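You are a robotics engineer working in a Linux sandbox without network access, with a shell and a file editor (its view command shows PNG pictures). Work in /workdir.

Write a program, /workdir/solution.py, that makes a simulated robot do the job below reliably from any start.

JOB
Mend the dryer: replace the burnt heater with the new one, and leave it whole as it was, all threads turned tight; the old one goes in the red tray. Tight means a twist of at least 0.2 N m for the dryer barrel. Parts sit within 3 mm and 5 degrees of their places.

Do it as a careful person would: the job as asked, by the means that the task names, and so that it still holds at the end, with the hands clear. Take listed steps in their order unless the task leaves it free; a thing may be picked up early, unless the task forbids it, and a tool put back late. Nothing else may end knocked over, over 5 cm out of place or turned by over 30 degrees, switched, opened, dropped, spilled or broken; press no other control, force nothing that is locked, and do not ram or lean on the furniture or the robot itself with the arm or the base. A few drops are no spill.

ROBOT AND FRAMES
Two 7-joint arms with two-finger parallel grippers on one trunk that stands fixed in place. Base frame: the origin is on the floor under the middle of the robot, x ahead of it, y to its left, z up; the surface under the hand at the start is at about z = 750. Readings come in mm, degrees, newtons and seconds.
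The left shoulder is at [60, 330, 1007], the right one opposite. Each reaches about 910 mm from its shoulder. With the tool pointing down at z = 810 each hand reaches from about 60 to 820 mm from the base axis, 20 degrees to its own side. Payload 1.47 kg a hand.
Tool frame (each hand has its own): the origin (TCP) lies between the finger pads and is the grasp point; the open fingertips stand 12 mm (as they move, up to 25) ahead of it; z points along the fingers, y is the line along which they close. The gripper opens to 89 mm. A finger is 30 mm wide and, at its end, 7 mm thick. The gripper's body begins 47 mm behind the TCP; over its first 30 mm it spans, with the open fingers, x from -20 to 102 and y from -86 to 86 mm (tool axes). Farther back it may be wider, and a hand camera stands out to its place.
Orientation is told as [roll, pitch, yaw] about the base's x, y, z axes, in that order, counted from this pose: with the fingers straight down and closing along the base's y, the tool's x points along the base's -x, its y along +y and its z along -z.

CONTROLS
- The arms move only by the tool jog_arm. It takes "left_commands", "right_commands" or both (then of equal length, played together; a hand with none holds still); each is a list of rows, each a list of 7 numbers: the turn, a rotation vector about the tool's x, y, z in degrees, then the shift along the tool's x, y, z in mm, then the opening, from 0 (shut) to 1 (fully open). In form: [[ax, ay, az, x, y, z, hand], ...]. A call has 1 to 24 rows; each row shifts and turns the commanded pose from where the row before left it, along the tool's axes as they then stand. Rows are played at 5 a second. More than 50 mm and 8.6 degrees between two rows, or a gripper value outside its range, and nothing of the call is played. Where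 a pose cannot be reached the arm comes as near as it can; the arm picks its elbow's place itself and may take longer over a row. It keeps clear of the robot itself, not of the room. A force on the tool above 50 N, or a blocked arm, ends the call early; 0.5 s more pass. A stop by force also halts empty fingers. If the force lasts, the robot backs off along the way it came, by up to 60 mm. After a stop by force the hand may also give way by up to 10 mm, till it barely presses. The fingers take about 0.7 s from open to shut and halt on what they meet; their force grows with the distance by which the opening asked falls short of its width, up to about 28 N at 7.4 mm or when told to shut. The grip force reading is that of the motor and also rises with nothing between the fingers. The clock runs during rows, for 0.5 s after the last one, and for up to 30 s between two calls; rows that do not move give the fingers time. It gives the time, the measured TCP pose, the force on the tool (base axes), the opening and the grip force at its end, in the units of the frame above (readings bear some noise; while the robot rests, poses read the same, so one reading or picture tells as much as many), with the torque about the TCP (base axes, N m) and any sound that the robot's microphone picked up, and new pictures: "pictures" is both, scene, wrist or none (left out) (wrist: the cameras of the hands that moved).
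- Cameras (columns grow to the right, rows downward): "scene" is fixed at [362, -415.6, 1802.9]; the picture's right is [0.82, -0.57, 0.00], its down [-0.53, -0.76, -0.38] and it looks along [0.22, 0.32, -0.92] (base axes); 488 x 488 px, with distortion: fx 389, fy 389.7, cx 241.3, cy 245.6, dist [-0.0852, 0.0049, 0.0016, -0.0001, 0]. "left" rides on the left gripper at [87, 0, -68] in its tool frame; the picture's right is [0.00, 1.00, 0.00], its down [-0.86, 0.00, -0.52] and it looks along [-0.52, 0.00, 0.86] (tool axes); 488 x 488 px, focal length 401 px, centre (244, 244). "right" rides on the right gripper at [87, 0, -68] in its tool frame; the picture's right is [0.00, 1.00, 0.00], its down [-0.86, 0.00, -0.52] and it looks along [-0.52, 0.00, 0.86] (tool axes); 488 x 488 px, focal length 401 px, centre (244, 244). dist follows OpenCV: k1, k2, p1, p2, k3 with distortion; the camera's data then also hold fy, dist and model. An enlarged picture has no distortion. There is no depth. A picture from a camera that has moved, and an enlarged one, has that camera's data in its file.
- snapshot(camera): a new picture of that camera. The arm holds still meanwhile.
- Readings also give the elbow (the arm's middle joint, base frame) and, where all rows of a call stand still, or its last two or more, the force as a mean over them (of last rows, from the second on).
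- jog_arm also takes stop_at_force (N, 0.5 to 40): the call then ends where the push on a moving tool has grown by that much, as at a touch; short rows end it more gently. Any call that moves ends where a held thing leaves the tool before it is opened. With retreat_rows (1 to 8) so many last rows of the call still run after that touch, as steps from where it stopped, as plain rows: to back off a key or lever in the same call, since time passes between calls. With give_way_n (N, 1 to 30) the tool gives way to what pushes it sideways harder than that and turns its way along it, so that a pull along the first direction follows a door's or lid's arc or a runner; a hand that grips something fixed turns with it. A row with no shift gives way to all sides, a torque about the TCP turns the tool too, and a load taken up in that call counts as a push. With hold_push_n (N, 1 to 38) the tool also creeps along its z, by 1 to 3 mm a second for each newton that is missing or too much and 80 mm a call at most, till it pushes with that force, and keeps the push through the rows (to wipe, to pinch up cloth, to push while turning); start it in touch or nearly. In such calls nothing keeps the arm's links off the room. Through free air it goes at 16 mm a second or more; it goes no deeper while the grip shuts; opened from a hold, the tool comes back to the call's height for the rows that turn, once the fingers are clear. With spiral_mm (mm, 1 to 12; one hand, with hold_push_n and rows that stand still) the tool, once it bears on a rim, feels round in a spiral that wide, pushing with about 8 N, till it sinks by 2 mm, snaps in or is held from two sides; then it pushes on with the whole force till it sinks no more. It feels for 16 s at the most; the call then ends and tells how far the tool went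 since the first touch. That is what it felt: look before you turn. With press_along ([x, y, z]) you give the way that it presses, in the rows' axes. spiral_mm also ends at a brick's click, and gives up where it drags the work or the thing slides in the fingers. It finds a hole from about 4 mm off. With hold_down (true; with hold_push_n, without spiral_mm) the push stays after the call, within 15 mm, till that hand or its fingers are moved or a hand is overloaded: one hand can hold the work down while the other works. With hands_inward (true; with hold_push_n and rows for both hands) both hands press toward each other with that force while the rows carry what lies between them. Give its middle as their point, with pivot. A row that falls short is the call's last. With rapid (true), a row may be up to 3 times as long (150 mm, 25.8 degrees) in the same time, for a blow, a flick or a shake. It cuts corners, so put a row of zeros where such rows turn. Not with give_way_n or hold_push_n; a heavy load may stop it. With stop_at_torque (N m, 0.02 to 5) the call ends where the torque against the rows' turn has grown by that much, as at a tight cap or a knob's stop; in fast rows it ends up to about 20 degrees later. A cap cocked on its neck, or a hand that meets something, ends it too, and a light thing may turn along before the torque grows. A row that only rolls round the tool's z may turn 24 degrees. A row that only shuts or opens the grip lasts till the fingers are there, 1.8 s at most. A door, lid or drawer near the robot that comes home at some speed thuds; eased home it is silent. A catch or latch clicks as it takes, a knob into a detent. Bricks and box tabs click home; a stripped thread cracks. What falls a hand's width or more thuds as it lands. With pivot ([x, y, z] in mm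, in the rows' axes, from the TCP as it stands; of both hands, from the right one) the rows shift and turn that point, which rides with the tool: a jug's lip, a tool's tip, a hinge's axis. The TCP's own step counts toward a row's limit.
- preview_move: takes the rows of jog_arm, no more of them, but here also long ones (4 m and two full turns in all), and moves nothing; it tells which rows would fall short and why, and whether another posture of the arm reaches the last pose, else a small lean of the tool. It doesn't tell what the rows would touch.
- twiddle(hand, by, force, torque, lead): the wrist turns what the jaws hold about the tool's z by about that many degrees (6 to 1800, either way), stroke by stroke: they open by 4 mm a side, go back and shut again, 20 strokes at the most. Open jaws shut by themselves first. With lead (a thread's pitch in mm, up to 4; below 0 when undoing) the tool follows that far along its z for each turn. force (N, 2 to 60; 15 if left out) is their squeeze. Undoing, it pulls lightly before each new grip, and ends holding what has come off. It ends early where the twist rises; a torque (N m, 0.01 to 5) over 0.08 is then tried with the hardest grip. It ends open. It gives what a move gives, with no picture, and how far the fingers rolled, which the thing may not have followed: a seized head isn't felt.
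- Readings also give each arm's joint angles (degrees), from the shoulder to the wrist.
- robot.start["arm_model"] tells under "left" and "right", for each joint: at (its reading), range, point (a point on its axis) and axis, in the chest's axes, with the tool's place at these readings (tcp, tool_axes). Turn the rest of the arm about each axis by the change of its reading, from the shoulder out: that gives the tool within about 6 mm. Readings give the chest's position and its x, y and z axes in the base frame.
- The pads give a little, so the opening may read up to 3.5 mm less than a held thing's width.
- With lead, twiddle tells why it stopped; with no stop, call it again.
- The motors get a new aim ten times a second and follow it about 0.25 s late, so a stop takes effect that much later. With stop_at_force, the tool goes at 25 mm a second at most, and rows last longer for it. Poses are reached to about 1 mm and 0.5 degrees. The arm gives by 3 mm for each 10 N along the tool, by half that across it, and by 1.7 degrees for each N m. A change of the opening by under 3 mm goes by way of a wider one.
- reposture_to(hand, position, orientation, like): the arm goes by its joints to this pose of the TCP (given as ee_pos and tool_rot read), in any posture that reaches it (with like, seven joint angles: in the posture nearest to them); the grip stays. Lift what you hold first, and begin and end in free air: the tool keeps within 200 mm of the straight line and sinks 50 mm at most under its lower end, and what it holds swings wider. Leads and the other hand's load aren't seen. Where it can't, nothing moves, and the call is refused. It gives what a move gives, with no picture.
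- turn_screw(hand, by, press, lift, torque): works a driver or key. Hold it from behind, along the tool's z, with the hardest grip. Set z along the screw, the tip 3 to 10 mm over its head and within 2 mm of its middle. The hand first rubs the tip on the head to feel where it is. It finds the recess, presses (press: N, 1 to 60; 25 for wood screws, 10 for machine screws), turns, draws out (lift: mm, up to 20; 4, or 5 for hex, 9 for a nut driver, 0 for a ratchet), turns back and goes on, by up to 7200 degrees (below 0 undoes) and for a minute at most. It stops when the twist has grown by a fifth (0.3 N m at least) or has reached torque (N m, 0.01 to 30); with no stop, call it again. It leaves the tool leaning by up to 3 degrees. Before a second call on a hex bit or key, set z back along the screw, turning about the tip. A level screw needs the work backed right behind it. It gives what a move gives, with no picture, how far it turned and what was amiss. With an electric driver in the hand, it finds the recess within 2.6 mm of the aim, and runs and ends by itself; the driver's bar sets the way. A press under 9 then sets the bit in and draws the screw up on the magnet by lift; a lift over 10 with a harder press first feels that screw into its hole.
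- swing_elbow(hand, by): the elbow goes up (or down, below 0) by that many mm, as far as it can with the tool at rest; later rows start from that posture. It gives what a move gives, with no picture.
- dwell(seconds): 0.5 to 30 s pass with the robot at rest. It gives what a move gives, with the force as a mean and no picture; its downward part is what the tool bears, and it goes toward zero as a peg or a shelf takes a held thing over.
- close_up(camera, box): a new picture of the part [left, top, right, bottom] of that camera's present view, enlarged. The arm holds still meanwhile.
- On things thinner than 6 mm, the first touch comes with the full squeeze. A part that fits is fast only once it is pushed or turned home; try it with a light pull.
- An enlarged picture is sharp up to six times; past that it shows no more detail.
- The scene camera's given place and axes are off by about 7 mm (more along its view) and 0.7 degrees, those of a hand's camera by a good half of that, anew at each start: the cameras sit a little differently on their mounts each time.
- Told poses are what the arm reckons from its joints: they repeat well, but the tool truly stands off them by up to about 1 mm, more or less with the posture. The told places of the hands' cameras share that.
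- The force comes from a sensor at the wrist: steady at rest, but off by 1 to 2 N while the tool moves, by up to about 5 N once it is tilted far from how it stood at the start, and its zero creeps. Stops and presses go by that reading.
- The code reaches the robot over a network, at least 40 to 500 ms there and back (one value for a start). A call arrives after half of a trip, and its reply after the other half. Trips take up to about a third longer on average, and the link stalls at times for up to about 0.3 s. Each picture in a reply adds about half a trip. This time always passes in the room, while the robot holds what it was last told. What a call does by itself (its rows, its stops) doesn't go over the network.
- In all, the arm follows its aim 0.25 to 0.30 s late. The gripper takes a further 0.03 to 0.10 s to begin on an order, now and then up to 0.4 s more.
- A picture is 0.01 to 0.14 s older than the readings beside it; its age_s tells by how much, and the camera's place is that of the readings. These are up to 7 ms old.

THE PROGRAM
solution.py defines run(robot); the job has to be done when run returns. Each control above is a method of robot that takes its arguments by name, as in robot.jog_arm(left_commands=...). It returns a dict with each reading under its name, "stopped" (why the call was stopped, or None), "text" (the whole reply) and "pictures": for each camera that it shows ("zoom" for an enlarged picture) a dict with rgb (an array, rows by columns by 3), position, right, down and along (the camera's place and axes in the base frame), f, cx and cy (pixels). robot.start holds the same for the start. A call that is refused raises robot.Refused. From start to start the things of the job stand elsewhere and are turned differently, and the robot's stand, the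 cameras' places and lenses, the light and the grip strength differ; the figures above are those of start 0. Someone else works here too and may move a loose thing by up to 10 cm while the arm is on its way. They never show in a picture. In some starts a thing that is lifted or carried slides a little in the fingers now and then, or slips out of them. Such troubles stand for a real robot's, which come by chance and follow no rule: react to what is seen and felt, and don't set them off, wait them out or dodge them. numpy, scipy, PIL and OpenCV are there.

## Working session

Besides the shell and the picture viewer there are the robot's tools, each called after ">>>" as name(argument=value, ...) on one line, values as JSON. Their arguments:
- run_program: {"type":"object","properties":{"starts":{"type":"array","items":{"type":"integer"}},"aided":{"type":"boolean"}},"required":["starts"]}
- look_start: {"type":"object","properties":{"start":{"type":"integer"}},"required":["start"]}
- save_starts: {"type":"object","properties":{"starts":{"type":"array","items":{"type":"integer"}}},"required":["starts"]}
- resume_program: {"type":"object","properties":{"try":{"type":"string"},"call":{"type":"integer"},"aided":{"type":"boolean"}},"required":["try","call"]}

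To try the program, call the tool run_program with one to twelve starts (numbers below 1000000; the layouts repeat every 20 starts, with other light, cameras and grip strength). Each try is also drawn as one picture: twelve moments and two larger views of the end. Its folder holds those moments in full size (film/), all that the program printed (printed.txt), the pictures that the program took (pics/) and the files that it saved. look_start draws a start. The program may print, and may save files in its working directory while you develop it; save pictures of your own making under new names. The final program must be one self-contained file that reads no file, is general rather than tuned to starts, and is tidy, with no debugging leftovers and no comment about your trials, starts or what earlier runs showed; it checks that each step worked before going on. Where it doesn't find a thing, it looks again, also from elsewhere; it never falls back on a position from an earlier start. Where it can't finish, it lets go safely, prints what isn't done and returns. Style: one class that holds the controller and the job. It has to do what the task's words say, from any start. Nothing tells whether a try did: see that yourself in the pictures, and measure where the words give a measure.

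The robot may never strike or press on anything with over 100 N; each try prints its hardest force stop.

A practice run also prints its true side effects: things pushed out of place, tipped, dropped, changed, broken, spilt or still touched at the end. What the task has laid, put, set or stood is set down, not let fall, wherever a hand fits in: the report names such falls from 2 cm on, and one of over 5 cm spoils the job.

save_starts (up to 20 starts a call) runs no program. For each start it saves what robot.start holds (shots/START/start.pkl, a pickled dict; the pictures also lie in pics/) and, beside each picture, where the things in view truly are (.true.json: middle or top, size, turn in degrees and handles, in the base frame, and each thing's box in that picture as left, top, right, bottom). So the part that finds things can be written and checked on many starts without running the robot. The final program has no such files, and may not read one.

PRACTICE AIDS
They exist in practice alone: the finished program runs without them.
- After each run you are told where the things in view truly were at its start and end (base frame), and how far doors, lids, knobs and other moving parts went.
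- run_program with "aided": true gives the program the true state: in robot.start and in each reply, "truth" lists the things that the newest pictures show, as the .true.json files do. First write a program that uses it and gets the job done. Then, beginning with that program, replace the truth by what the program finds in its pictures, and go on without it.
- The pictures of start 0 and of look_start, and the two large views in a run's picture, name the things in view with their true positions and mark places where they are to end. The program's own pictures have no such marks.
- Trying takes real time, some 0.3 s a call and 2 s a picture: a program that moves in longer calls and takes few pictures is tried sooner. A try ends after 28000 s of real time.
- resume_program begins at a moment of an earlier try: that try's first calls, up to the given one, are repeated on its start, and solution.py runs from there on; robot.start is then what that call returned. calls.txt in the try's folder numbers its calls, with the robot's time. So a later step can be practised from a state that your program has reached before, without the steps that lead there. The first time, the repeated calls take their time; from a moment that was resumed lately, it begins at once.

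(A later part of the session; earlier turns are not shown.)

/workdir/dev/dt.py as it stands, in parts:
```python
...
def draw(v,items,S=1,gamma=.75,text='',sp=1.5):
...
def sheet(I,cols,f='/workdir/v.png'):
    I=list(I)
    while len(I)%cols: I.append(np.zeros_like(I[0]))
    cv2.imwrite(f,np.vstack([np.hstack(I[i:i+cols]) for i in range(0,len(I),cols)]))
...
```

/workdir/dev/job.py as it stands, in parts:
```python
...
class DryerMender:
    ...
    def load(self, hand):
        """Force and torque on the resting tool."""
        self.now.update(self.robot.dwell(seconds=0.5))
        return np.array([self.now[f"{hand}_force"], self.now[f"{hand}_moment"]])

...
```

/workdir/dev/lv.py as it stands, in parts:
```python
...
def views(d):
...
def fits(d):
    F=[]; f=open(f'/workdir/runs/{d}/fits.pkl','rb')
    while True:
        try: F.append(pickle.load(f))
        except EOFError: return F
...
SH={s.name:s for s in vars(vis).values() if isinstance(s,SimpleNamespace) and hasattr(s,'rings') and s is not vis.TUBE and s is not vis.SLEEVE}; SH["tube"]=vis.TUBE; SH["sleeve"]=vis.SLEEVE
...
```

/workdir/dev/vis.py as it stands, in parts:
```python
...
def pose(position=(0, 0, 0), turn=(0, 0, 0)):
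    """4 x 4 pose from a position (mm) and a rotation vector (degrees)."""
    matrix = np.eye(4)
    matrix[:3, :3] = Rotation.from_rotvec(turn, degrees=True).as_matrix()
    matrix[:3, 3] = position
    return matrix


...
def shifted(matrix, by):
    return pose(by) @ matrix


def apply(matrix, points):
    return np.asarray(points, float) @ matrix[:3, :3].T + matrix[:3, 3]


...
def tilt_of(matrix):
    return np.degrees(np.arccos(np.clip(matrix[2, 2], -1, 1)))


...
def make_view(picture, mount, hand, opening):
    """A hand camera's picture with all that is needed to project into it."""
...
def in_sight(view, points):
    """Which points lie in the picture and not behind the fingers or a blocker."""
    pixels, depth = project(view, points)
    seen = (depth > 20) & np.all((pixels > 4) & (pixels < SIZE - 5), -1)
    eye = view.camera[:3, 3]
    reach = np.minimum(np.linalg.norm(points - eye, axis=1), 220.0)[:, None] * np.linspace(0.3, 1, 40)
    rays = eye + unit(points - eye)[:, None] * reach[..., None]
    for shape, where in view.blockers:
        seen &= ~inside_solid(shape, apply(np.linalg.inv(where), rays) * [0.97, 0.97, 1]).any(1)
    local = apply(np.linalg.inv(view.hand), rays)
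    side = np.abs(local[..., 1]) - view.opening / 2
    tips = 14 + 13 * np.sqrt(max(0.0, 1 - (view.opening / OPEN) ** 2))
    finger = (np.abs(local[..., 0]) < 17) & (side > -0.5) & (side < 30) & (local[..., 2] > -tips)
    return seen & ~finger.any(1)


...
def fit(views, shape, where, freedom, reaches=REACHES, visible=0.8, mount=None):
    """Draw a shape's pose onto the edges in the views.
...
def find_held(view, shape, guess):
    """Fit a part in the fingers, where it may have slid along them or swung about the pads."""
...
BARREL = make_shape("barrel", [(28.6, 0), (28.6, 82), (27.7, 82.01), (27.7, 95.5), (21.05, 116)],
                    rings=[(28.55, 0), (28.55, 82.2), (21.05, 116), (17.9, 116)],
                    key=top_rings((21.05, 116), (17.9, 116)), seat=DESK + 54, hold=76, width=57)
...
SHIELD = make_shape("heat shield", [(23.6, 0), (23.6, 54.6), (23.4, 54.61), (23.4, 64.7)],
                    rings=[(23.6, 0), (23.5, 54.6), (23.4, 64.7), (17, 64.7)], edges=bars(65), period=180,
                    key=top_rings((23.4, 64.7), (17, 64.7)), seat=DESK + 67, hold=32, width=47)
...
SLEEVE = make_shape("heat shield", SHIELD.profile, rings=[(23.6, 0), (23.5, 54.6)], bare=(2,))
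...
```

```bash
cd /workdir/dev; awk '/> discard_burnt/{f=1} f' ../runs/022_start906607/log.txt | cut -c1-190 | awk '/> set_down/{g=1} g' | head -90
```

```text
 > set_down right [ 585.8 -286.7  754. ] call 103
  > carry_over right [72] call 103
   .104 t230 r n24 584.8 -287.1 830.8 | 0.4 1.3 -155.6 F -0.5 -0.2 -0.8 M 0.02 -0.08 0.01 w 38.0 J7 -37  
   > check_grasp right call 104
    ~ find_held v25 burnt heater <585.7 -287.0 794.8 -1.4 2.1 115.6> sup 0.86 err [1.6 1.6 2.7] ttilt 1 tyaw 116.0 0.6s
   < grasp <-0.9 -0.3 -36.1 -0.0 -3.8 -88.8>
  < carry_over <585.8 -286.7 754.0 -0.0 0.0 115.0>
  .106 t234 r n7 583.0 -288.0 804.1 | -0.1 3.8 -156.0 F -0.1 0.0 -0.8 M 0.0 -0.02 0.0 w 38.0 J7 -41  
  .107 t236 r n11 583.0 -287.6 794.3 | -0.1 3.8 -156.2 F 0.0 0.1 -0.1 M -0.02 -0.04 0.01 w 38.0 J7 -42 STOP stopped in row 7 (right hand): the force on the tool changed by as much as was ask
  > check_grasp right call 108
   ~ find_held v26 burnt heater <585.1 -286.4 758.7 0.1 0.2 115.1> sup 0.84 err [2.2 1.6 3.7] ttilt 4 tyaw 116.0 0.7s
  < grasp <-1.0 -0.3 -36.0 -0.0 -4.0 -88.7>
 ! set_down LookupError('the burnt heater found no footing')
! discard_burnt_heater LookupError('the burnt heater found no footing')
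> put_aside right call 109
 > free_spot right burnt heater call 109
  .110 t244 r n24 354.0 -249.4 1084.4 | -0.1 -0.1 -30.3 F -0.5 0.0 -0.8 M -0.02 -0.08 0.0 w 38.0 J7 -110  
 < free_spot [ 414.7 -179.9  750. ]
 .112 t249 r n16 415.2 -179.4 833.6 | 0.0 0.1 -30.0 F 0.1 0.2 -0.6 M -0.04 0.0 0.0 w 38.0 J7 -122  
 .113 t255 r n24 415.4 -178.5 789.2 | 0.0 0.1 -29.9 F -0.3 -0.2 -0.5 M 0.01 -0.03 0.0 w 38.0 J7 -137 STOP stopped in row 24 (right hand): the force on the tool changed by as much as was aske
 > bed_down right 750.00 call 114
  .115 t259 r n3 415.4 -178.4 789.2 | 0.0 0.1 -29.9 F -0.3 -0.1 -0.5 M 0.01 -0.06 0.0 w 55.4 J7 -137  
  .116 t261 r n5 415.7 -179.1 842.7 | 0.0 0.1 -29.9 F -0.3 0.2 -0.3 M -0.04 -0.06 0.01 w 55.4 J7 -119  
.117 t264 r n10 414.0 -178.9 1085.0 | 0.1 0.1 -29.9 F -0.3 -0.1 -0.4 M -0.01 -0.05 0.0 w 55.4 J7 -111  
.118 t266 r swing 400.6 -419.2 1084.9 | 0.0 0.1 -30.0 J 36.9 -33.2 -37.6 120.2 -19.4 87.4 -145.0 
> discard_burnt_heater right call 118
 > locate_tray right [ 585.8 -286.7] call 118
  .119 t270 r n11 495.0 -252.8 1084.7 | 0.0 0.1 -29.9 F -0.4 -0.1 -0.3 M 0.01 -0.06 -0.01 w 55.4 J7 -136  
  .120 t272 r n2 494.9 -252.7 1084.7 | 0.0 0.1 -29.9 F -0.3 -0.3 -0.4 M 0.04 -0.06 -0.01 w 88.8 J7 -136  
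 > locate right burnt heater call 121
  > inspect right burnt heater <415.4 -178.5 750.0 -0.0 -0.0 -29.9> True call 121
   .122 t277 r n16 416.3 -178.5 843.2 | -0.1 -0.3 -29.9 F -0.2 0.1 -0.4 M -0.02 -0.04 0.0 w 88.8 J7 -124  
   ~ find_near v29 burnt heater <415.3 -178.7 750.4 0.0 0.0 -60.1> sup 0.82 err [-0.7  0.3  0.4] ttilt 0 tyaw -118.0 0.3s
 < locate burnt heater <415.3 -178.7 750.4 0.0 0.0 -60.1> sup 0.82
 > pick right burnt heater <415.3 -178.7 750.4 0.0 0.0 -60.1> sup 0.82 call 123
  > close_on right burnt heater <415.3 -178.7 750.4 0.0 0.0 -60.1> sup 0.82 [6] call 123
   .124 t279 r n3 415.3 -178.6 829.5 | -0.1 0.2 -30.4 F -0.1 -0.1 -0.3 M 0.01 -0.02 0.0 w 88.8 J7 -126  
   .125 t281 r n2 415.3 -178.5 829.6 | -0.1 0.2 -30.4 F -0.1 -0.1 -0.2 M 0.0 -0.02 0.0 w 61.7 J7 -126  
   .126 t284 r n10 415.3 -178.6 790.9 | 0.1 0.0 -30.0 F -0.2 -0.3 -0.4 M 0.03 -0.04 0.0 w 61.7 J7 -130  
   .127 t285 r n3 415.2 -178.6 786.7 | 0.1 0.0 -30.0 F -0.1 -0.3 -0.4 M 0.03 -0.01 0.0 w 61.7 J7 -130  
   ~ find_held v30 burnt heater <415.4 -178.8 750.8 -0.2 -0.1 -59.8> sup 0.91 err [-0.6  0.2  0.8] ttilt 0 tyaw -118.0 0.6s
   .129 t289 r n3 415.7 -178.4 787.9 | 0.0 0.0 -30.0 F -0.4 -0.2 2.8 M -0.1 0.06 -0.01 w 38.0 J7 -130  
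  .130 t291 r n5 415.9 -178.8 816.8 | 0.1 0.0 -30.0 F -0.2 -0.1 -0.4 M -0.01 -0.03 -0.01 w 38.0 J7 -127  
  > check_grasp right call 130
   ~ find_held v31 burnt heater <415.6 -178.7 778.8 -0.4 -0.5 -59.4> sup 0.88 err [-0.6  0.5  0.8] ttilt 0 tyaw -118.0 0.6s
  < grasp <-0.3 -0.3 -38.1 -0.2 -0.6 -29.4>
 > set_down right [ 585.7 -286.6  754. ] call 131
  > carry_over right [72] call 131
   .132 t298 r n24 584.3 -287.0 830.4 | 0.3 0.5 -155.6 F 0.0 -0.2 -0.4 M 0.03 -0.01 0.0 w 38.0 J7 -32  
   .133 t299 r n1 584.3 -286.8 830.7 | 0.3 0.5 -155.5 F -0.2 -0.1 -0.6 M 0.0 -0.04 0.0 w 38.0 J7 -32  
   > check_grasp right call 133
    ~ find_held v32 burnt heater <585.1 -286.6 794.7 -1.5 2.6 175.8> sup 0.87 err [2.2 1.1 2.7] ttilt 1 tyaw 116.0 0.6s
   < grasp <-0.9 -0.3 -36.3 0.0 -3.5 -28.7>
  < carry_over <585.7 -286.6 754.0 -0.0 -0.0 175.0>
  .135 t303 r n7 582.5 -288.5 804.5 | 0.1 3.6 -156.6 F -0.2 -0.3 -0.4 M 0.04 -0.04 0.0 w 38.0 J7 -34  
  .136 t305 r n11 583.4 -287.5 794.3 | 0.1 3.6 -156.6 F -0.1 -0.3 -0.2 M 0.03 -0.04 0.0 w 38.0 J7 -35 STOP stopped in row 7 (right hand): the force on the tool changed by as much as was aske
  > check_grasp right call 137
   ~ find_held v33 burnt heater <585.3 -287.7 758.7 -0.3 0.3 174.8> sup 0.84 err [2.4 1.5 3.7] ttilt 3 tyaw 115.0 0.6s
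  < grasp <-1.0 -0.3 -36.0 0.0 -4.0 -28.5>
 ! set_down LookupError('the burnt heater found no footing')
! discard_burnt_heater LookupError('the burnt heater found no footing')
> put_aside right call 138
 > free_spot right burnt heater call 138
  .139 t314 r n24 354.8 -251.2 1085.4 | 0.1 0.1 -29.7 F -0.1 -0.3 -0.7 M 0.04 -0.02 -0.01 w 38.0 J7 -119  
 < free_spot [ 414.7 -179.9  750. ]
 .141 t318 r n16 415.1 -180.4 832.7 | 0.0 0.0 -30.2 F -0.2 -0.4 -0.5 M 0.06 -0.04 0.0 w 38.0 J7 -125  
 .142 t324 r n24 414.9 -180.0 789.0 | 0.0 0.1 -29.7 F 0.0 -0.2 0.5 M 0.01 0.02 -0.01 w 38.0 J7 -132 STOP stopped in row 24 (right hand): the force on the tool changed by as much as was asked
 > bed_down right 750.00 call 143
  .144 t327 r n3 415.1 -179.9 789.2 | 0.0 0.1 -29.7 F -0.1 -0.2 0.1 M 0.02 -0.02 -0.01 w 55.4 J7 -132  
  .145 t329 r n5 415.1 -180.6 842.9 | 0.1 0.1 -29.7 F 0.2 -0.3 -0.4 M 0.03 0.04 -0.01 w 55.4 J7 -124  
.146 t332 r n10 414.7 -178.8 1085.1 | 0.1 0.0 -29.7 F 0.1 -0.1 -0.4 M -0.01 0.01 -0.01 w 55.4 J7 -119  
.147 t335 r swing 400.2 -419.4 1084.9 | 0.1 0.1 -30.0 J 36.8 -33.2 -37.6 120.3 -19.3 87.3 -145.0 
> discard_burnt_heater right call 147
 > locate_tray right [ 585.7 -286.6] call 147
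  .148 t339 r n11 495.0 -252.0 1084.9 | 0.1 0.1 -30.1 F 0.0 -0.2 -0.2 M 0.03 0.0 -0.01 w 55.4 J7 -136  
  .149 t340 r n2 495.0 -251.9 1085.0 | 0.2 0.1 -30.1 F 0.0 -0.1 -0.3 M 0.0 0.0 -0.01 w 88.8 J7 -136  
 > locate right burnt heater call 150
  > inspect right burnt heater <415.0 -180.0 750.0 -0.0 0.0 -29.7> True call 150
   .151 t345 r n16 415.4 -181.5 843.0 | -0.4 -0.2 -30.0 F -0.1 0.1 -0.4 M -0.02 -0.04 -0.01 w 88.8 J7 -124  
   ~ find_near v36 burnt heater <414.9 -180.2 750.5 0.0 0.0 -59.7> sup 0.84 err [-0.1 -0.2  0.5] ttilt 0 tyaw -118.0 0.3s
 < locate burnt heater <414.9 -180.2 750.5 0.0 0.0 -59.7> sup 0.84
 > pick right burnt heater <414.9 -180.2 750.5 0.0 0.0 -59.7> sup 0.84 call 152
  > close_on right burnt heater <414.9 -180.2 750.5 0.0 0.0 -59.7> sup 0.84 [6] call 152
   .153 t348 r n3 414.7 -180.5 828.9 | 0.1 -0.2 -29.5 F -0.1 0.0 -0.3 M -0.01 -0.03 0.0 w 88.8 J7 -126  
   .154 t349 r n2 414.7 -180.5 829.1 | 0.1 -0.2 -29.5 F 0.0 -0.2 -0.5 M 0.02 -0.02 -0.01 w 61.7 J7 -126  
   .155 t352 r n10 415.1 -180.4 790.4 | 0.1 0.4 -29.6 F 0.1 -0.2 -0.5 M 0.01 0.0 0.0 w 61.7 J7 -131  
   .156 t354 r n3 415.0 -180.3 787.3 | 0.1 -0.2 -30.0 F -0.1 -0.2 -0.2 M 0.02 -0.03 -0.01 w 61.7 J7 -130  
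   ~ find_held v37 burnt heater <414.9 -180.0 751.0 -0.2 -0.1 -59.4> sup 0.90 err [-0.2  0.1  1. ] ttilt 0 tyaw -118.0 0.6s
   .158 t357 r n3 415.4 -180.1 788.9 | 0.1 -0.2 -30.1 F -0.9 -0.6 3.2 M -0.05 0.0 -0.01 w 38.0 J7 -130  
  .159 t359 r n5 414.8 -180.2 816.9 | -0.2 -0.2 -30.0 F 0.1 -0.3 -0.8 M 0.04 0.01 -0.01 w 38.0 J7 -126  
```

```bash
cd /workdir/dev; awk '/> take_off right heat shield/{f=1} f' ../runs/022_start905303/log.txt | cut -c1-170 | head -36; grep "calibrate" ../runs/022_start905303/log.txt ../runs/022_start906607/log.txt | cut -c1-200; cat lv.py; python lv.py 022_start905303:17,18,19,20
```

```text
> take_off right heat shield call 64
 > free_spot right heat shield call 64
  .65 t143 r n12 404.4 -249.4 1084.9 | -0.1 -0.4 -30.1 F -0.5 -0.3 0.1 M 0.03 -0.09 0.01 w 74.9 J7 -127  
  .66 t144 r n2 404.2 -249.2 1084.6 | 0.0 -0.2 -30.1 F -0.3 0.1 -0.2 M -0.02 -0.06 0.01 w 88.9 J7 -127  
 < free_spot [ 479.7 -434.8  750. ]
 > locate right heat shield call 67
  > inspect right heat shield <579.7 -34.8 817.0 0.0 0.0 -90.5> False call 67
   .68 t149 r n16 579.2 -33.4 927.7 | 0.1 0.3 -29.5 F -0.5 -0.2 0.0 M 0.03 -0.1 0.01 w 88.9 J7 -126  
   ~ find_near v15 heat shield <579.8 -34.7 816.3 0.0 0.0 -90.0> sup 0.86 err [-0.2  0.3 -0.2] ttilt 0 tyaw -90.0 0.1s
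   ~ find_near v15 tube <579.8 -34.7 817.1 0.0 0.0 -90.5> sup 0.58 err [-0.2  0.3  0.6] ttilt 0 tyaw -90.0 0.1s
 < locate heat shield <579.8 -34.7 816.3 0.0 0.0 -90.0> sup 0.86
 > pick right heat shield <579.8 -34.7 816.3 0.0 0.0 -90.0> sup 0.86 call 69
  > close_on right heat shield <579.8 -34.7 816.3 0.0 0.0 -90.0> sup 0.86 [72] call 69
   .70 t151 r n3 579.3 -35.5 912.5 | -0.2 -0.1 -30.0 F -0.3 -0.1 -0.1 M 0.01 -0.06 -0.01 w 88.9 J7 -126  
   .71 t153 r n2 579.3 -35.5 912.5 | -0.2 -0.1 -30.0 F -0.1 0.0 0.0 M 0.0 -0.03 -0.01 w 70.7 J7 -126  
   .72 t157 r n16 581.0 -34.2 851.4 | -0.3 -0.1 -30.1 F -0.1 0.1 0.2 M -0.02 -0.04 0.0 w 70.7 J7 -127  
   .73 t158 r n3 580.0 -34.7 848.6 | 0.5 0.0 -30.0 F -0.3 0.1 0.3 M -0.01 -0.05 0.01 w 70.7 J7 -127  
   .74 t160 r n3 579.1 -34.8 848.6 | 0.1 0.3 -30.0 F -0.1 -0.1 0.2 M 0.01 -0.03 0.0 w 70.7 J7 -127  
   .75 t161 r n3 579.9 -34.3 848.5 | -0.2 -0.1 -30.0 F -0.1 -0.3 0.1 M 0.02 -0.04 0.01 w 70.7 J7 -127  
   ~ find_held v16 sleeve <579.7 -34.7 816.6 0.2 0.7 -90.0> sup 0.96 err [-0.   0.2  0.1] ttilt 0 tyaw -90.0 0.4s
   .77 t164 r n3 580.2 -34.3 847.4 | -0.2 -0.1 -30.0 F -0.3 -0.2 0.4 M 0.02 -0.04 0.0 w 47.2 J7 -127  
  > shed_burnt_heater right call 77
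   .78 t166 r n7 579.8 -34.4 855.8 | -0.2 -0.1 -30.0 F -0.4 -0.2 -0.3 M 0.03 -0.06 0.01 w 47.2 J7 -126  
  .80 t169 r n9 579.8 -34.5 923.0 | -0.2 -0.1 -30.0 F -0.2 0.1 -0.4 M -0.02 -0.04 0.0 w 47.2 J7 -126  
  > check_grasp right call 80
   ~ find_held v18 sleeve <581.6 -34.8 887.2 2.5 3.7 -90.0> sup 0.89 err [ 3.3 -0.9 -5.4] ttilt 0 tyaw -90.0 0.4s
  < grasp <1.8 1.1 -35.7 0.6 4.6 -60.0>
 > set_down right [ 479.7 -434.8  750. ] call 81
  > carry_over right [72] call 81
   .82 t176 r n24 476.5 -433.3 847.2 | -0.9 -4.7 -30.1 F -0.5 -0.2 0.1 M 0.03 -0.07 0.01 w 47.2 J7 -160  
   .83 t177 r n1 476.4 -433.2 847.2 | -0.9 -4.7 -30.1 F -0.2 0.1 -0.1 M -0.02 -0.03 0.01 w 47.2 J7 -160  
   > check_grasp right call 83
    ~ find_held v19 sleeve <481.4 -435.7 810.7 -0.0 0.3 -90.1> sup 0.74 err [ 4.6 -1.7 -5.8] ttilt 5 tyaw -90.0 0.4s
   < grasp <2.7 1.4 -37.0 0.8 5.0 -60.0>
  < carry_over <479.7 -434.8 750.0 -0.0 -0.0 -90.0>
  .85 t181 r n12 474.2 -432.9 800.9 | -0.6 -4.9 -30.1 F -0.1 -0.1 -0.4 M 0.01 -0.03 0.0 w 47.2 J7 -168  
../runs/022_start905303/log.txt: > calibrate right barrel <579.8 -31.4 804.0 0.0 0.0 0.0> call 5
../runs/022_start905303/log.txt: < calibrate <-4.6 -2.4 5.8 -0.1 0.0 -0.1> [579.7 -34.8]
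../runs/022_start905303/log.txt:  > calibrate left dryer body <579.8 -34.8 814.0 0.0 0.0 -90.5> call 136
../runs/022_start905303/log.txt:  < calibrate <0.8 1.9 -5.8 0.0 -0.4 -0.2> [578.9 -34.7]
../runs/022_start906607/log.txt: > calibrate right barrel <527.5 -38.5 804.0 0.0 0.0 0.0> call 5
../runs/022_start906607/log.txt: < calibrate <2.3 -1.9 1.8 -0.1 0.2 0.2> [529.7 -34.9]
../runs/022_start906607/log.txt:  > calibrate left dryer body <529.8 -34.9 814.0 0.0 0.0 -90.3> call 183
../runs/022_start906607/log.txt:  < calibrate <-0.9 -2.7 5.8 -0.3 -0.2 -0.1> [529.7 -35.1]
import pickle,sys,cv2,numpy as np
sys.path.insert(0,'/workdir/dev')
from dt import *
def views(d):
    V={}
    f=open(f'/workdir/runs/{d}/views.pkl','rb')
    while True:
        try: n,pic,mount,hand,op,T=pickle.load(f)
        except EOFError: break
        pic['rgb']=cv2.imdecode(pic['rgb'],1)
        v=make_view(pic,mount,hand,op); v.raw=pic['rgb']; v.T=T; v.n=n; v.pic=pic; v.mount=mount; V[n]=v
    return V
def fits(d):
    F=[]; f=open(f'/workdir/runs/{d}/fits.pkl','rb')
    while True:
        try: F.append(pickle.load(f))
        except EOFError: return F
import vis
SH={s.name:s for s in vars(vis).values() if isinstance(s,SimpleNamespace) and hasattr(s,'rings') and s is not vis.TUBE and s is not vis.SLEEVE}; SH["tube"]=vis.TUBE; SH["sleeve"]=vis.SLEEVE
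if __name__=='__main__':
    I=[]; raw='raw' in sys.argv; S=.75
    for arg in sys.argv[1:]:
        if ':' not in arg: continue
        d,ns=arg.split(':'); V=views(d); F=fits(d)
        for n in map(int,ns.split(',')):
            ff=sorted([f for f in F if f[0]==n and f[2] in SH],key=lambda f:-f[4])[:1]
            I.append(draw(V[n],[] if raw else [(SH[f[2]],f[3]) for f in ff],S=S,sp=2.5,text='%s v%d %s'%(d[9:],n,' '.join('%.2f'%f[4] for f in ff))))
    sheet(I,min(4,len(I)))
```

View /workdir/v.png

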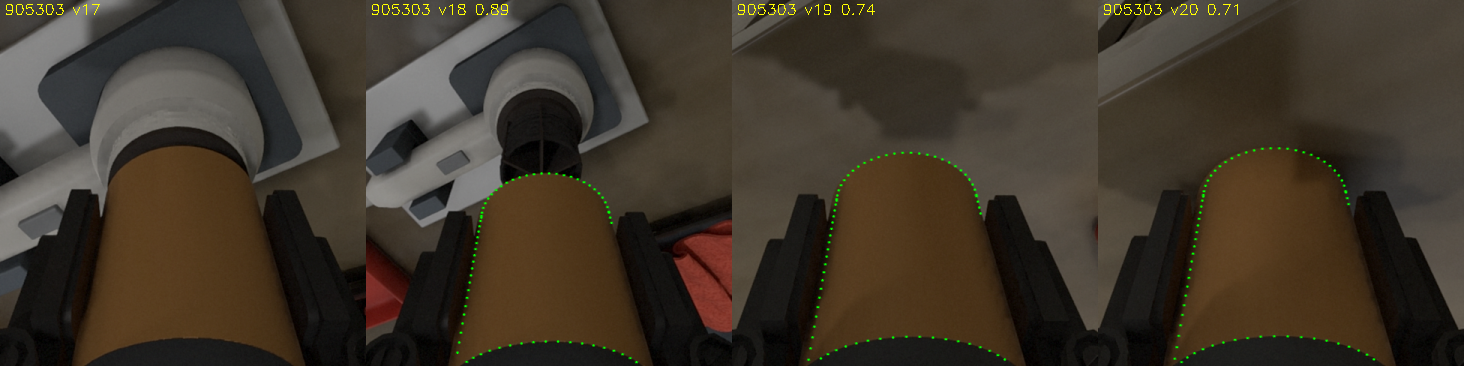

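```bash
cd /workdir/dev; cat dt.py | head -30; cat > t17.py <<'E'
import sys,glob,pickle,os,re
from lv import *
import vis
from multiprocessing import Pool
NAMES={'barrel':('dryer barrel',45),'heat shield':('heat shield',27.5),'new heater':('new heater',24),'burnt heater':('burnt heater',24),'grille':('front grille',8)}
def collect(d):
    out=[]
    try: V=views(d); F=fits(d)
    except Exception as e: return out
    for n,name,sh,pose_,sup,a in F:
        if name!='find_held' or n not in V: continue
        v=V[n]; shape=SH[sh]
        if abs(v.opening-shape.width)>0.01 or NAMES[shape.name][0] not in v.T: continue
        out.append((d,n,sh,v.pic,v.mount,v.hand,v.opening,v.T[NAMES[shape.name][0]],a[0],pose_,sup))
    return out
if __name__=='__main__':
    ds=[os.path.basename(p) for r in('020','021','022') for p in sorted(glob.glob(f'/workdir/runs/{r}_start*'))]
    with Pool(8) as P: D=sum(P.map(collect,ds),[])
    pickle.dump(D,open('held.pkl','wb')); print(len(D))
    import collections
    S=collections.defaultdict(list)
    for d,n,sh,pic,mount,hand,op,T,guess,p,sup in D:
        g=np.linalg.inv(hand)@p; e=hand[:3,:3].T@(apply(p,(0,0,NAMES[SH[sh].name][1]))-T['centre'])
        ax=g[:3,2]; t=-g[2,3]/ax[2] if abs(ax[2])>.5 else 30
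        S[sh].append([*e,(g[:3,3]+t*ax)[1],np.degrees(ax[1]),sup])
    np.set_printoptions(precision=2,suppress=True)
    for k,a in S.items():
        a=np.array(a); print(k,len(a),'mean',a.mean(0),'sd',a.std(0),'max',np.abs(a).max(0),'n>2',(np.abs(a[:,:3]).max(1)>2).sum())
E
nproc; python t17.py
```

```text
import pickle,glob,sys,cv2,numpy as np
sys.path.insert(0,'/workdir/dev')
from vis import *
from scipy.spatial.transform import Rotation as Rot
R0=np.diag([-1.,1.,-1.])
def toolpose(o,h):
    T=np.eye(4); T[:3,:3]=Rot.from_euler('xyz',o[h+'_tool_rot'],degrees=True).as_matrix(); T[:3,3]=o[h+'_ee_pos']; return T
RUNS=sorted(glob.glob('/workdir/runs/01[12]_start*'),key=lambda s:int(s.split('start')[1]))
def load(d,n,mount=np.eye(4)):
    f=glob.glob(f'{d}/{n}*.pkl')
    if not f: return None,None
    f=sorted(f)[0]
    pic,T,o=pickle.load(open(f,'rb')); h='left' if '_l_' in f else 'right'
    v=make_view(pic,mount[h] if isinstance(mount,dict) else mount,toolpose(o,h),o[h+'_gripper_width']); v.raw=pic['rgb']; v.h=h
    return v,T
def draw(v,items,S=1,gamma=.75,text='',sp=1.5):
    im=np.ascontiguousarray((255*(np.clip(v.rgb/200,0,1))**gamma).astype(np.uint8)[...,::-1]) if not hasattr(v,'raw') else np.ascontiguousarray((255*(v.raw/255.)**gamma).astype(np.uint8)[...,::-1])
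    im=cv2.resize(im,None,fx=S,fy=S,interpolation=cv2.INTER_CUBIC if S>=1 else cv2.INTER_AREA)
    for shape,where in items:
        p,t,r,_=outline(v,shape,where,sp)
        if not len(p): continue
        uv=project(v,apply(where,p))[0]
        for (a,b),k in zip((uv+.5)*S-.5,r): cv2.circle(im,(int(round(a*16)),int(round(b*16))),10,(255,0,255) if k else (0,255,0),-1,cv2.LINE_AA,4)
    cv2.putText(im,text,(4,14),0,.5,(0,255,255),1)
    return im
def sheet(I,cols,f='/workdir/v.png'):
    I=list(I)
    while len(I)%cols: I.append(np.zeros_like(I[0]))
    cv2.imwrite(f,np.vstack([np.hstack(I[i:i+cols]) for i in range(0,len(I),cols)]))
np.set_printoptions(precision=2,suppress=True,linewidth=170)
2
698
barrel 244 mean [ 0.09  0.14 -0.13  0.07 -0.01  0.88] sd [0.56 0.44 0.5  0.28 0.18 0.05] max [1.65 1.25 1.57 0.56 0.51 0.98] n>2 0
heat shield 213 mean [-0.12  0.15  0.07  0.09 -0.04  0.89] sd [0.79 0.43 0.88 0.31 0.27 0.05] max [5.2  1.22 6.77 0.97 1.02 0.97] n>2 3
burnt heater 104 mean [-0.78  0.12  1.11  0.16  0.12  0.88] sd [0.64 0.59 0.61 0.39 0.38 0.06] max [3.05 1.86 3.54 0.87 0.94 0.96] n>2 4
new heater 133 mean [-0.24  0.04  0.3   0.08 -0.05  0.81] sd [0.62 0.51 0.44 0.3  0.2  0.04] max [2.05 1.37 1.91 0.66 0.74 0.92] n>2 2
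tube 4 mean [ 0.73  0.36  0.49  0.28 -0.07  0.85] sd [0.18 0.27 0.22 0.01 0.02 0.01] max [1.01 0.6  0.69 0.29 0.09 0.86] n>2 0
```

```bash
cd /workdir/dev; cat > t18.py <<'E'
import sys,pickle,collections
from lv import *
import vis
from t17 import NAMES
D=pickle.load(open('held.pkl','rb'))
def centred(g):
    ax=g[:3,2]; t=pose(turn=(np.degrees(np.arctan2(ax[1],np.hypot(ax[0],ax[2]))),0,0))
    g=pose(g[:3,3])@t@pose(-g[:3,3])@g
    return shifted(g,(0,-g[1,3],0))
def refit(v,shape,p,fy,fr):
    shape=SLEEVE if shape is SHIELD else shape
    w=SimpleNamespace(**{**vars(v),'camera':np.linalg.inv(v.hand)@v.camera,'hand':np.eye(4)})
    g=centred(np.linalg.inv(v.hand)@p)
    f=fit([w],shape,g,[3,fy,3,fr,3,3 if shape.period==60 else 0],(1.0,.8,.6,.4,.3),.3)
    return v.hand@f.pose,f.support
S=collections.defaultdict(list)
for d,n,sh,pic,mount,hand,op,T,guess,p,sup in D:
    if tilt_of(hand)>15: continue
    v=vis.make_view(pic,mount,hand,op); shape=SH[sh]
    E=lambda p: hand[:3,:3].T@(apply(p,(0,0,NAMES[shape.name][1]))-T['centre'])
    S[sh,'old'].append([*E(p),sup])
    for fy,fr in((0,0),(.05,.1),(.1,.2)):
        q,s=refit(v,shape,p,fy,fr); S[sh,fy].append([*E(q),s])
for k,a in S.items():
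    a=np.array(a); print(k,len(a),'mean',a.mean(0),'sd',a.std(0),'max',np.abs(a[:,:3]).max(0),'minsup %.2f'%a[:,3].min(),'n>2',(np.abs(a[:,:3]).max(1)>2).sum())
E
time python t18.py
```

```text
('barrel', 'old') 241 mean [ 0.09  0.14 -0.12  0.88] sd [0.57 0.44 0.49 0.05] max [1.65 1.25 1.57] minsup 0.73 n>2 0
('barrel', 0) 241 mean [ 0.09  0.07 -0.14  0.75] sd [0.8  0.42 0.97 0.12] max [2.5  1.29 2.63] minsup 0.47 n>2 11
('barrel', 0.05) 241 mean [ 0.06  0.11 -0.09  0.85] sd [0.57 0.41 0.53 0.08] max [1.69 1.16 1.46] minsup 0.54 n>2 0
('barrel', 0.1) 241 mean [ 0.07  0.12 -0.1   0.87] sd [0.57 0.42 0.51 0.06] max [1.66 1.12 1.51] minsup 0.62 n>2 0
('heat shield', 'old') 213 mean [-0.12  0.15  0.07  0.89] sd [0.79 0.43 0.88 0.05] max [5.2  1.22 6.77] minsup 0.71 n>2 3
('heat shield', 0) 213 mean [-0.13  0.06  0.05  0.78] sd [1.15 0.43 1.31 0.1 ] max [2.86 1.55 4.56] minsup 0.57 n>2 31
('heat shield', 0.05) 213 mean [-0.29  0.07  0.26  0.82] sd [0.9  0.42 1.05 0.09] max [3.06 1.44 5.07] minsup 0.57 n>2 16
('heat shield', 0.1) 213 mean [-0.15  0.09  0.09  0.86] sd [0.77 0.41 0.84 0.07] max [3.3  1.35 5.37] minsup 0.60 n>2 5
('burnt heater', 'old') 104 mean [-0.78  0.12  1.11  0.88] sd [0.64 0.59 0.61 0.06] max [3.05 1.86 3.54] minsup 0.67 n>2 4
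('burnt heater', 0) 104 mean [-0.66 -0.01  0.97  0.82] sd [0.95 0.56 0.98 0.07] max [3.49 1.76 4.45] minsup 0.63 n>2 10
('burnt heater', 0.05) 104 mean [-0.75 -0.01  1.08  0.83] sd [0.87 0.56 0.85 0.07] max [3.46 1.79 4.15] minsup 0.62 n>2 11
('burnt heater', 0.1) 104 mean [-0.81  0.05  1.14  0.86] sd [0.81 0.56 0.76 0.06] max [3.39 1.85 3.79] minsup 0.65 n>2 10
('new heater', 'old') 124 mean [-0.32  0.06  0.32  0.81] sd [0.52 0.51 0.36 0.04] max [1.6  1.37 1.5 ] minsup 0.71 n>2 0
('new heater', 0) 124 mean [-0.38 -0.04  0.39  0.79] sd [0.57 0.51 0.43 0.05] max [1.62 1.69 1.53] minsup 0.64 n>2 0
('new heater', 0.05) 124 mean [-0.36 -0.02  0.36  0.81] sd [0.54 0.5  0.4  0.05] max [1.61 1.58 1.46] minsup 0.66 n>2 0
('new heater', 0.1) 124 mean [-0.33  0.03  0.33  0.82] sd [0.53 0.49 0.37 0.04] max [1.6  1.42 1.48] minsup 0.74 n>2 0
('tube', 'old') 4 mean [0.73 0.36 0.49 0.85] sd [0.18 0.27 0.22 0.01] max [1.01 0.6  0.69] minsup 0.83 n>2 0
('tube', 0) 4 mean [ 1.2   0.08 -0.14  0.76] sd [0.29 0.28 0.34 0.02] max [1.6  0.39 0.58] minsup 0.74 n>2 0
('tube', 0.05) 4 mean [0.96 0.16 0.16 0.81] sd [0.27 0.28 0.32 0.02] max [1.36 0.4  0.51] minsup 0.80 n>2 0
('tube', 0.1) 4 mean [0.83 0.25 0.34 0.85] sd [0.2  0.27 0.25 0.01] max [1.15 0.47 0.6 ] minsup 0.84 n>2 0
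real	0m30.832s
user	0m30.768s
sys	0m0.248s
```

```bash
cd /workdir/dev; cat > t18.py <<'E'
import sys,pickle,collections,inspect as I
from lv import *
import vis
from t17 import NAMES
D=pickle.load(open('held.pkl','rb'))
src=I.getsource(vis.in_sight)
S=collections.defaultdict(list)
for th in sys.argv[1:]:
  exec(src.replace('side > -0.5','side > '+th),vars(vis))
  for d,n,sh,pic,mount,hand,op,T,guess,p,sup in D:
    v=vis.make_view(pic,mount,hand,op); shape=SH[sh]
    if shape.period==60: continue
    E=lambda p: hand[:3,:3].T@(apply(p,(0,0,NAMES[shape.name][1]))-T['centre'])
    f=fit([v],SLEEVE if shape is SHIELD else shape,p,[3,3,3,3,3,0],(1.0,.8,.6,.4,.3),.3)
    S[sh,th].append([*E(f.pose),f.support])
for k,a in sorted(S.items()):
    a=np.array(a); print(k,len(a),'mean',a.mean(0),'sd',a.std(0),'max',np.abs(a[:,:3]).max(0),'minsup %.2f'%a[:,3].min(),'n>2',(np.abs(a[:,:3]).max(1)>2).sum())
E
time python t18.py -0.5 -0.2 0.1 0.5
```

```text
('barrel', '-0.2') 244 mean [ 0.09  0.14 -0.13  0.88] sd [0.56 0.44 0.51 0.05] max [1.66 1.25 1.57] minsup 0.73 n>2 0
('barrel', '-0.5') 244 mean [ 0.09  0.14 -0.12  0.88] sd [0.56 0.44 0.51 0.05] max [1.65 1.25 1.57] minsup 0.73 n>2 0
('barrel', '0.1') 244 mean [ 0.09  0.14 -0.13  0.88] sd [0.56 0.44 0.51 0.05] max [1.66 1.25 1.57] minsup 0.73 n>2 0
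('barrel', '0.5') 244 mean [ 0.09  0.14 -0.14  0.88] sd [0.56 0.44 0.51 0.05] max [1.66 1.25 1.57] minsup 0.72 n>2 0
('heat shield', '-0.2') 213 mean [-0.13  0.16  0.09  0.88] sd [0.79 0.43 0.88 0.05] max [5.3  1.23 6.92] minsup 0.71 n>2 3
('heat shield', '-0.5') 213 mean [-0.12  0.15  0.07  0.89] sd [0.8  0.43 0.9  0.05] max [5.31 1.22 6.95] minsup 0.71 n>2 3
('heat shield', '0.1') 213 mean [-0.14  0.16  0.1   0.87] sd [0.78 0.43 0.86 0.05] max [5.22 1.23 6.82] minsup 0.68 n>2 3
('heat shield', '0.5') 213 mean [-0.14  0.16  0.11  0.87] sd [0.78 0.43 0.86 0.05] max [5.05 1.23 6.59] minsup 0.67 n>2 3
('tube', '-0.2') 4 mean [0.73 0.36 0.5  0.79] sd [0.2  0.27 0.24 0.02] max [1.02 0.6  0.73] minsup 0.77 n>2 0
('tube', '-0.5') 4 mean [0.74 0.36 0.48 0.85] sd [0.19 0.27 0.22 0.01] max [1.02 0.6  0.68] minsup 0.83 n>2 0
('tube', '0.1') 4 mean [0.73 0.36 0.5  0.79] sd [0.2  0.27 0.24 0.02] max [1.02 0.6  0.73] minsup 0.77 n>2 0
('tube', '0.5') 4 mean [0.73 0.36 0.5  0.79] sd [0.2  0.27 0.24 0.02] max [1.02 0.6  0.73] minsup 0.77 n>2 0
real	0m32.896s
user	0m32.868s
sys	0m0.216s
```

```bash
cd /workdir/dev; cat > t18.py <<'E'
import sys,pickle,collections,inspect as I
from lv import *
import vis
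from t17 import NAMES
D=pickle.load(open('held.pkl','rb'))
src=I.getsource(vis.in_sight); IM=[]
for th in sys.argv[1:]:
  exec(src.replace('side > -0.5','side > '+th),vars(vis))
  for d,n,sh,pic,mount,hand,op,T,guess,p,sup in D:
    if d!='022_start905303' or n!=18: continue
    v=vis.make_view(pic,mount,hand,op); shape=SH[sh]; v.raw=pic['rgb']
    E=lambda p: hand[:3,:3].T@(apply(p,(0,0,NAMES[shape.name][1]))-T['centre'])
    f=fit([v],SLEEVE,guess,[3,3,3,3,3,0],(1.0,.8,.6,.4,.3),.3)
    g=vis.find_held(v,shape,guess)
    print(th,E(guess),E(f.pose),f.support,E(g.pose),g.support, (np.linalg.inv(hand)@v.camera)[:3,3])
    IM.append(draw(v,[(SLEEVE,f.pose)],S=1,sp=2.5)); IM.append(draw(v,[(SLEEVE,guess)],S=1,sp=2.5))
sheet(IM[-2:],2)
E
time python t18.py -0.5 -0.2 0.1 0.5
```

```text
-0.5 [-0.34 -0.22 -0.29] [-0.52  0.35 -0.46] 0.8294290900230408 [ 3.36  0.88 -5.39] 0.892001748085022 [-85.62  -4.11  61.07]
-0.2 [-0.34 -0.22 -0.29] [-0.52  0.35 -0.46] 0.8292568922042847 [-0.52  0.35 -0.46] 0.8292568922042847 [-85.62  -4.11  61.07]
0.1 [-0.34 -0.22 -0.29] [-0.52  0.35 -0.46] 0.8292568922042847 [-0.52  0.35 -0.46] 0.8292568922042847 [-85.62  -4.11  61.07]
0.5 [-0.34 -0.22 -0.29] [-0.52  0.35 -0.46] 0.8292568922042847 [-0.52  0.35 -0.46] 0.8292568922042847 [-85.62  -4.11  61.07]
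real	0m1.941s
user	0m1.923s
sys	0m0.214s
```

View /workdir/v.png

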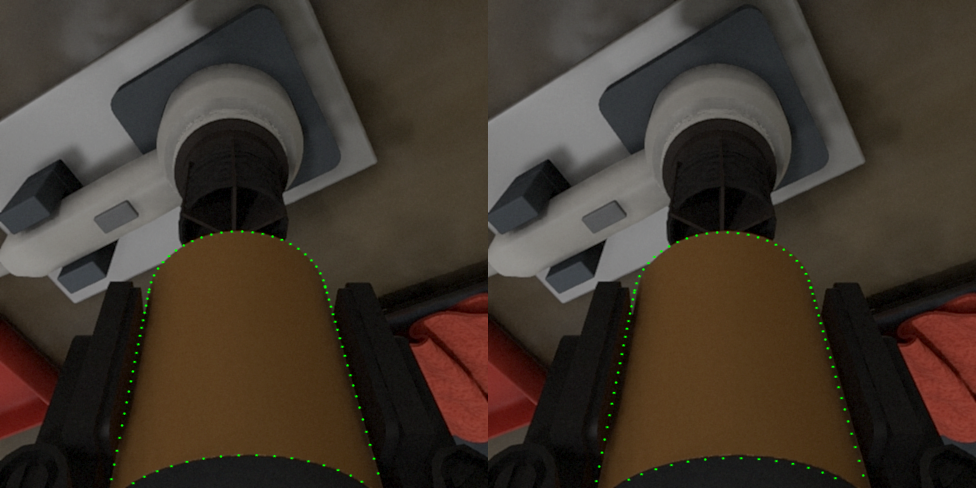

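```bash
cd /workdir/dev; cat > t18.py <<'E'
import sys,pickle,collections,inspect as I
from lv import *
import vis
from t17 import NAMES
D=pickle.load(open('held.pkl','rb'))
src=I.getsource(vis.in_sight)
S=collections.defaultdict(list)
for th in sys.argv[1:]:
  exec(src.replace('side > -0.5','side > '+th),vars(vis))
  for d,n,sh,pic,mount,hand,op,T,guess,p,sup in D:
    v=vis.make_view(pic,mount,hand,op); shape=SH[sh]
    if shape is BARREL and n%3: continue
    if d=='022_start905303' and n in(19,20): continue
    E=lambda p: hand[:3,:3].T@(apply(p,(0,0,NAMES[shape.name][1]))-T['centre'])
    f=vis.find_held(v,shape,guess)
    S[sh,th].append([*E(f.pose),f.support])
for k,a in sorted(S.items()):
    a=np.array(a); print(k,len(a),'mean',a.mean(0),'sd',a.std(0),'max',np.abs(a[:,:3]).max(0),'minsup %.2f'%a[:,3].min(),'n>2',(np.abs(a[:,:3]).max(1)>2).sum())
E
(python t18.py 0.1 > a.txt &  python t18.py 0.8 > b.txt; wait); cat a.txt b.txt
```

```text
('barrel', '0.1') 77 mean [ 0.11  0.17 -0.15  0.88] sd [0.52 0.44 0.5  0.04] max [1.34 1.13 1.57] minsup 0.75 n>2 0
('burnt heater', '0.1') 104 mean [-0.7   0.12  1.02  0.82] sd [0.66 0.59 0.62 0.07] max [3.05 1.87 3.62] minsup 0.61 n>2 3
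('heat shield', '0.1') 211 mean [-0.2   0.15  0.19  0.87] sd [0.58 0.43 0.44 0.04] max [1.58 1.23 1.63] minsup 0.74 n>2 0
('new heater', '0.1') 133 mean [-0.24  0.04  0.3   0.74] sd [0.62 0.51 0.44 0.05] max [2.01 1.37 1.93] minsup 0.65 n>2 2
('tube', '0.1') 4 mean [0.73 0.36 0.5  0.8 ] sd [0.2  0.27 0.24 0.02] max [1.02 0.6  0.73] minsup 0.77 n>2 0
('barrel', '0.8') 77 mean [ 0.11  0.16 -0.14  0.88] sd [0.53 0.44 0.51 0.04] max [1.34 1.13 1.57] minsup 0.69 n>2 0
('burnt heater', '0.8') 104 mean [-0.72  0.13  1.04  0.77] sd [0.67 0.59 0.65 0.07] max [3.1  1.87 3.56] minsup 0.55 n>2 6
('heat shield', '0.8') 211 mean [-0.21  0.15  0.19  0.87] sd [0.58 0.43 0.44 0.05] max [1.58 1.23 1.63] minsup 0.74 n>2 0
('new heater', '0.8') 133 mean [-0.24  0.04  0.29  0.7 ] sd [0.62 0.51 0.44 0.04] max [1.98 1.37 1.98] minsup 0.62 n>2 0
('tube', '0.8') 4 mean [0.73 0.36 0.5  0.8 ] sd [0.2  0.27 0.24 0.02] max [1.02 0.6  0.73] minsup 0.77 n>2 0
```

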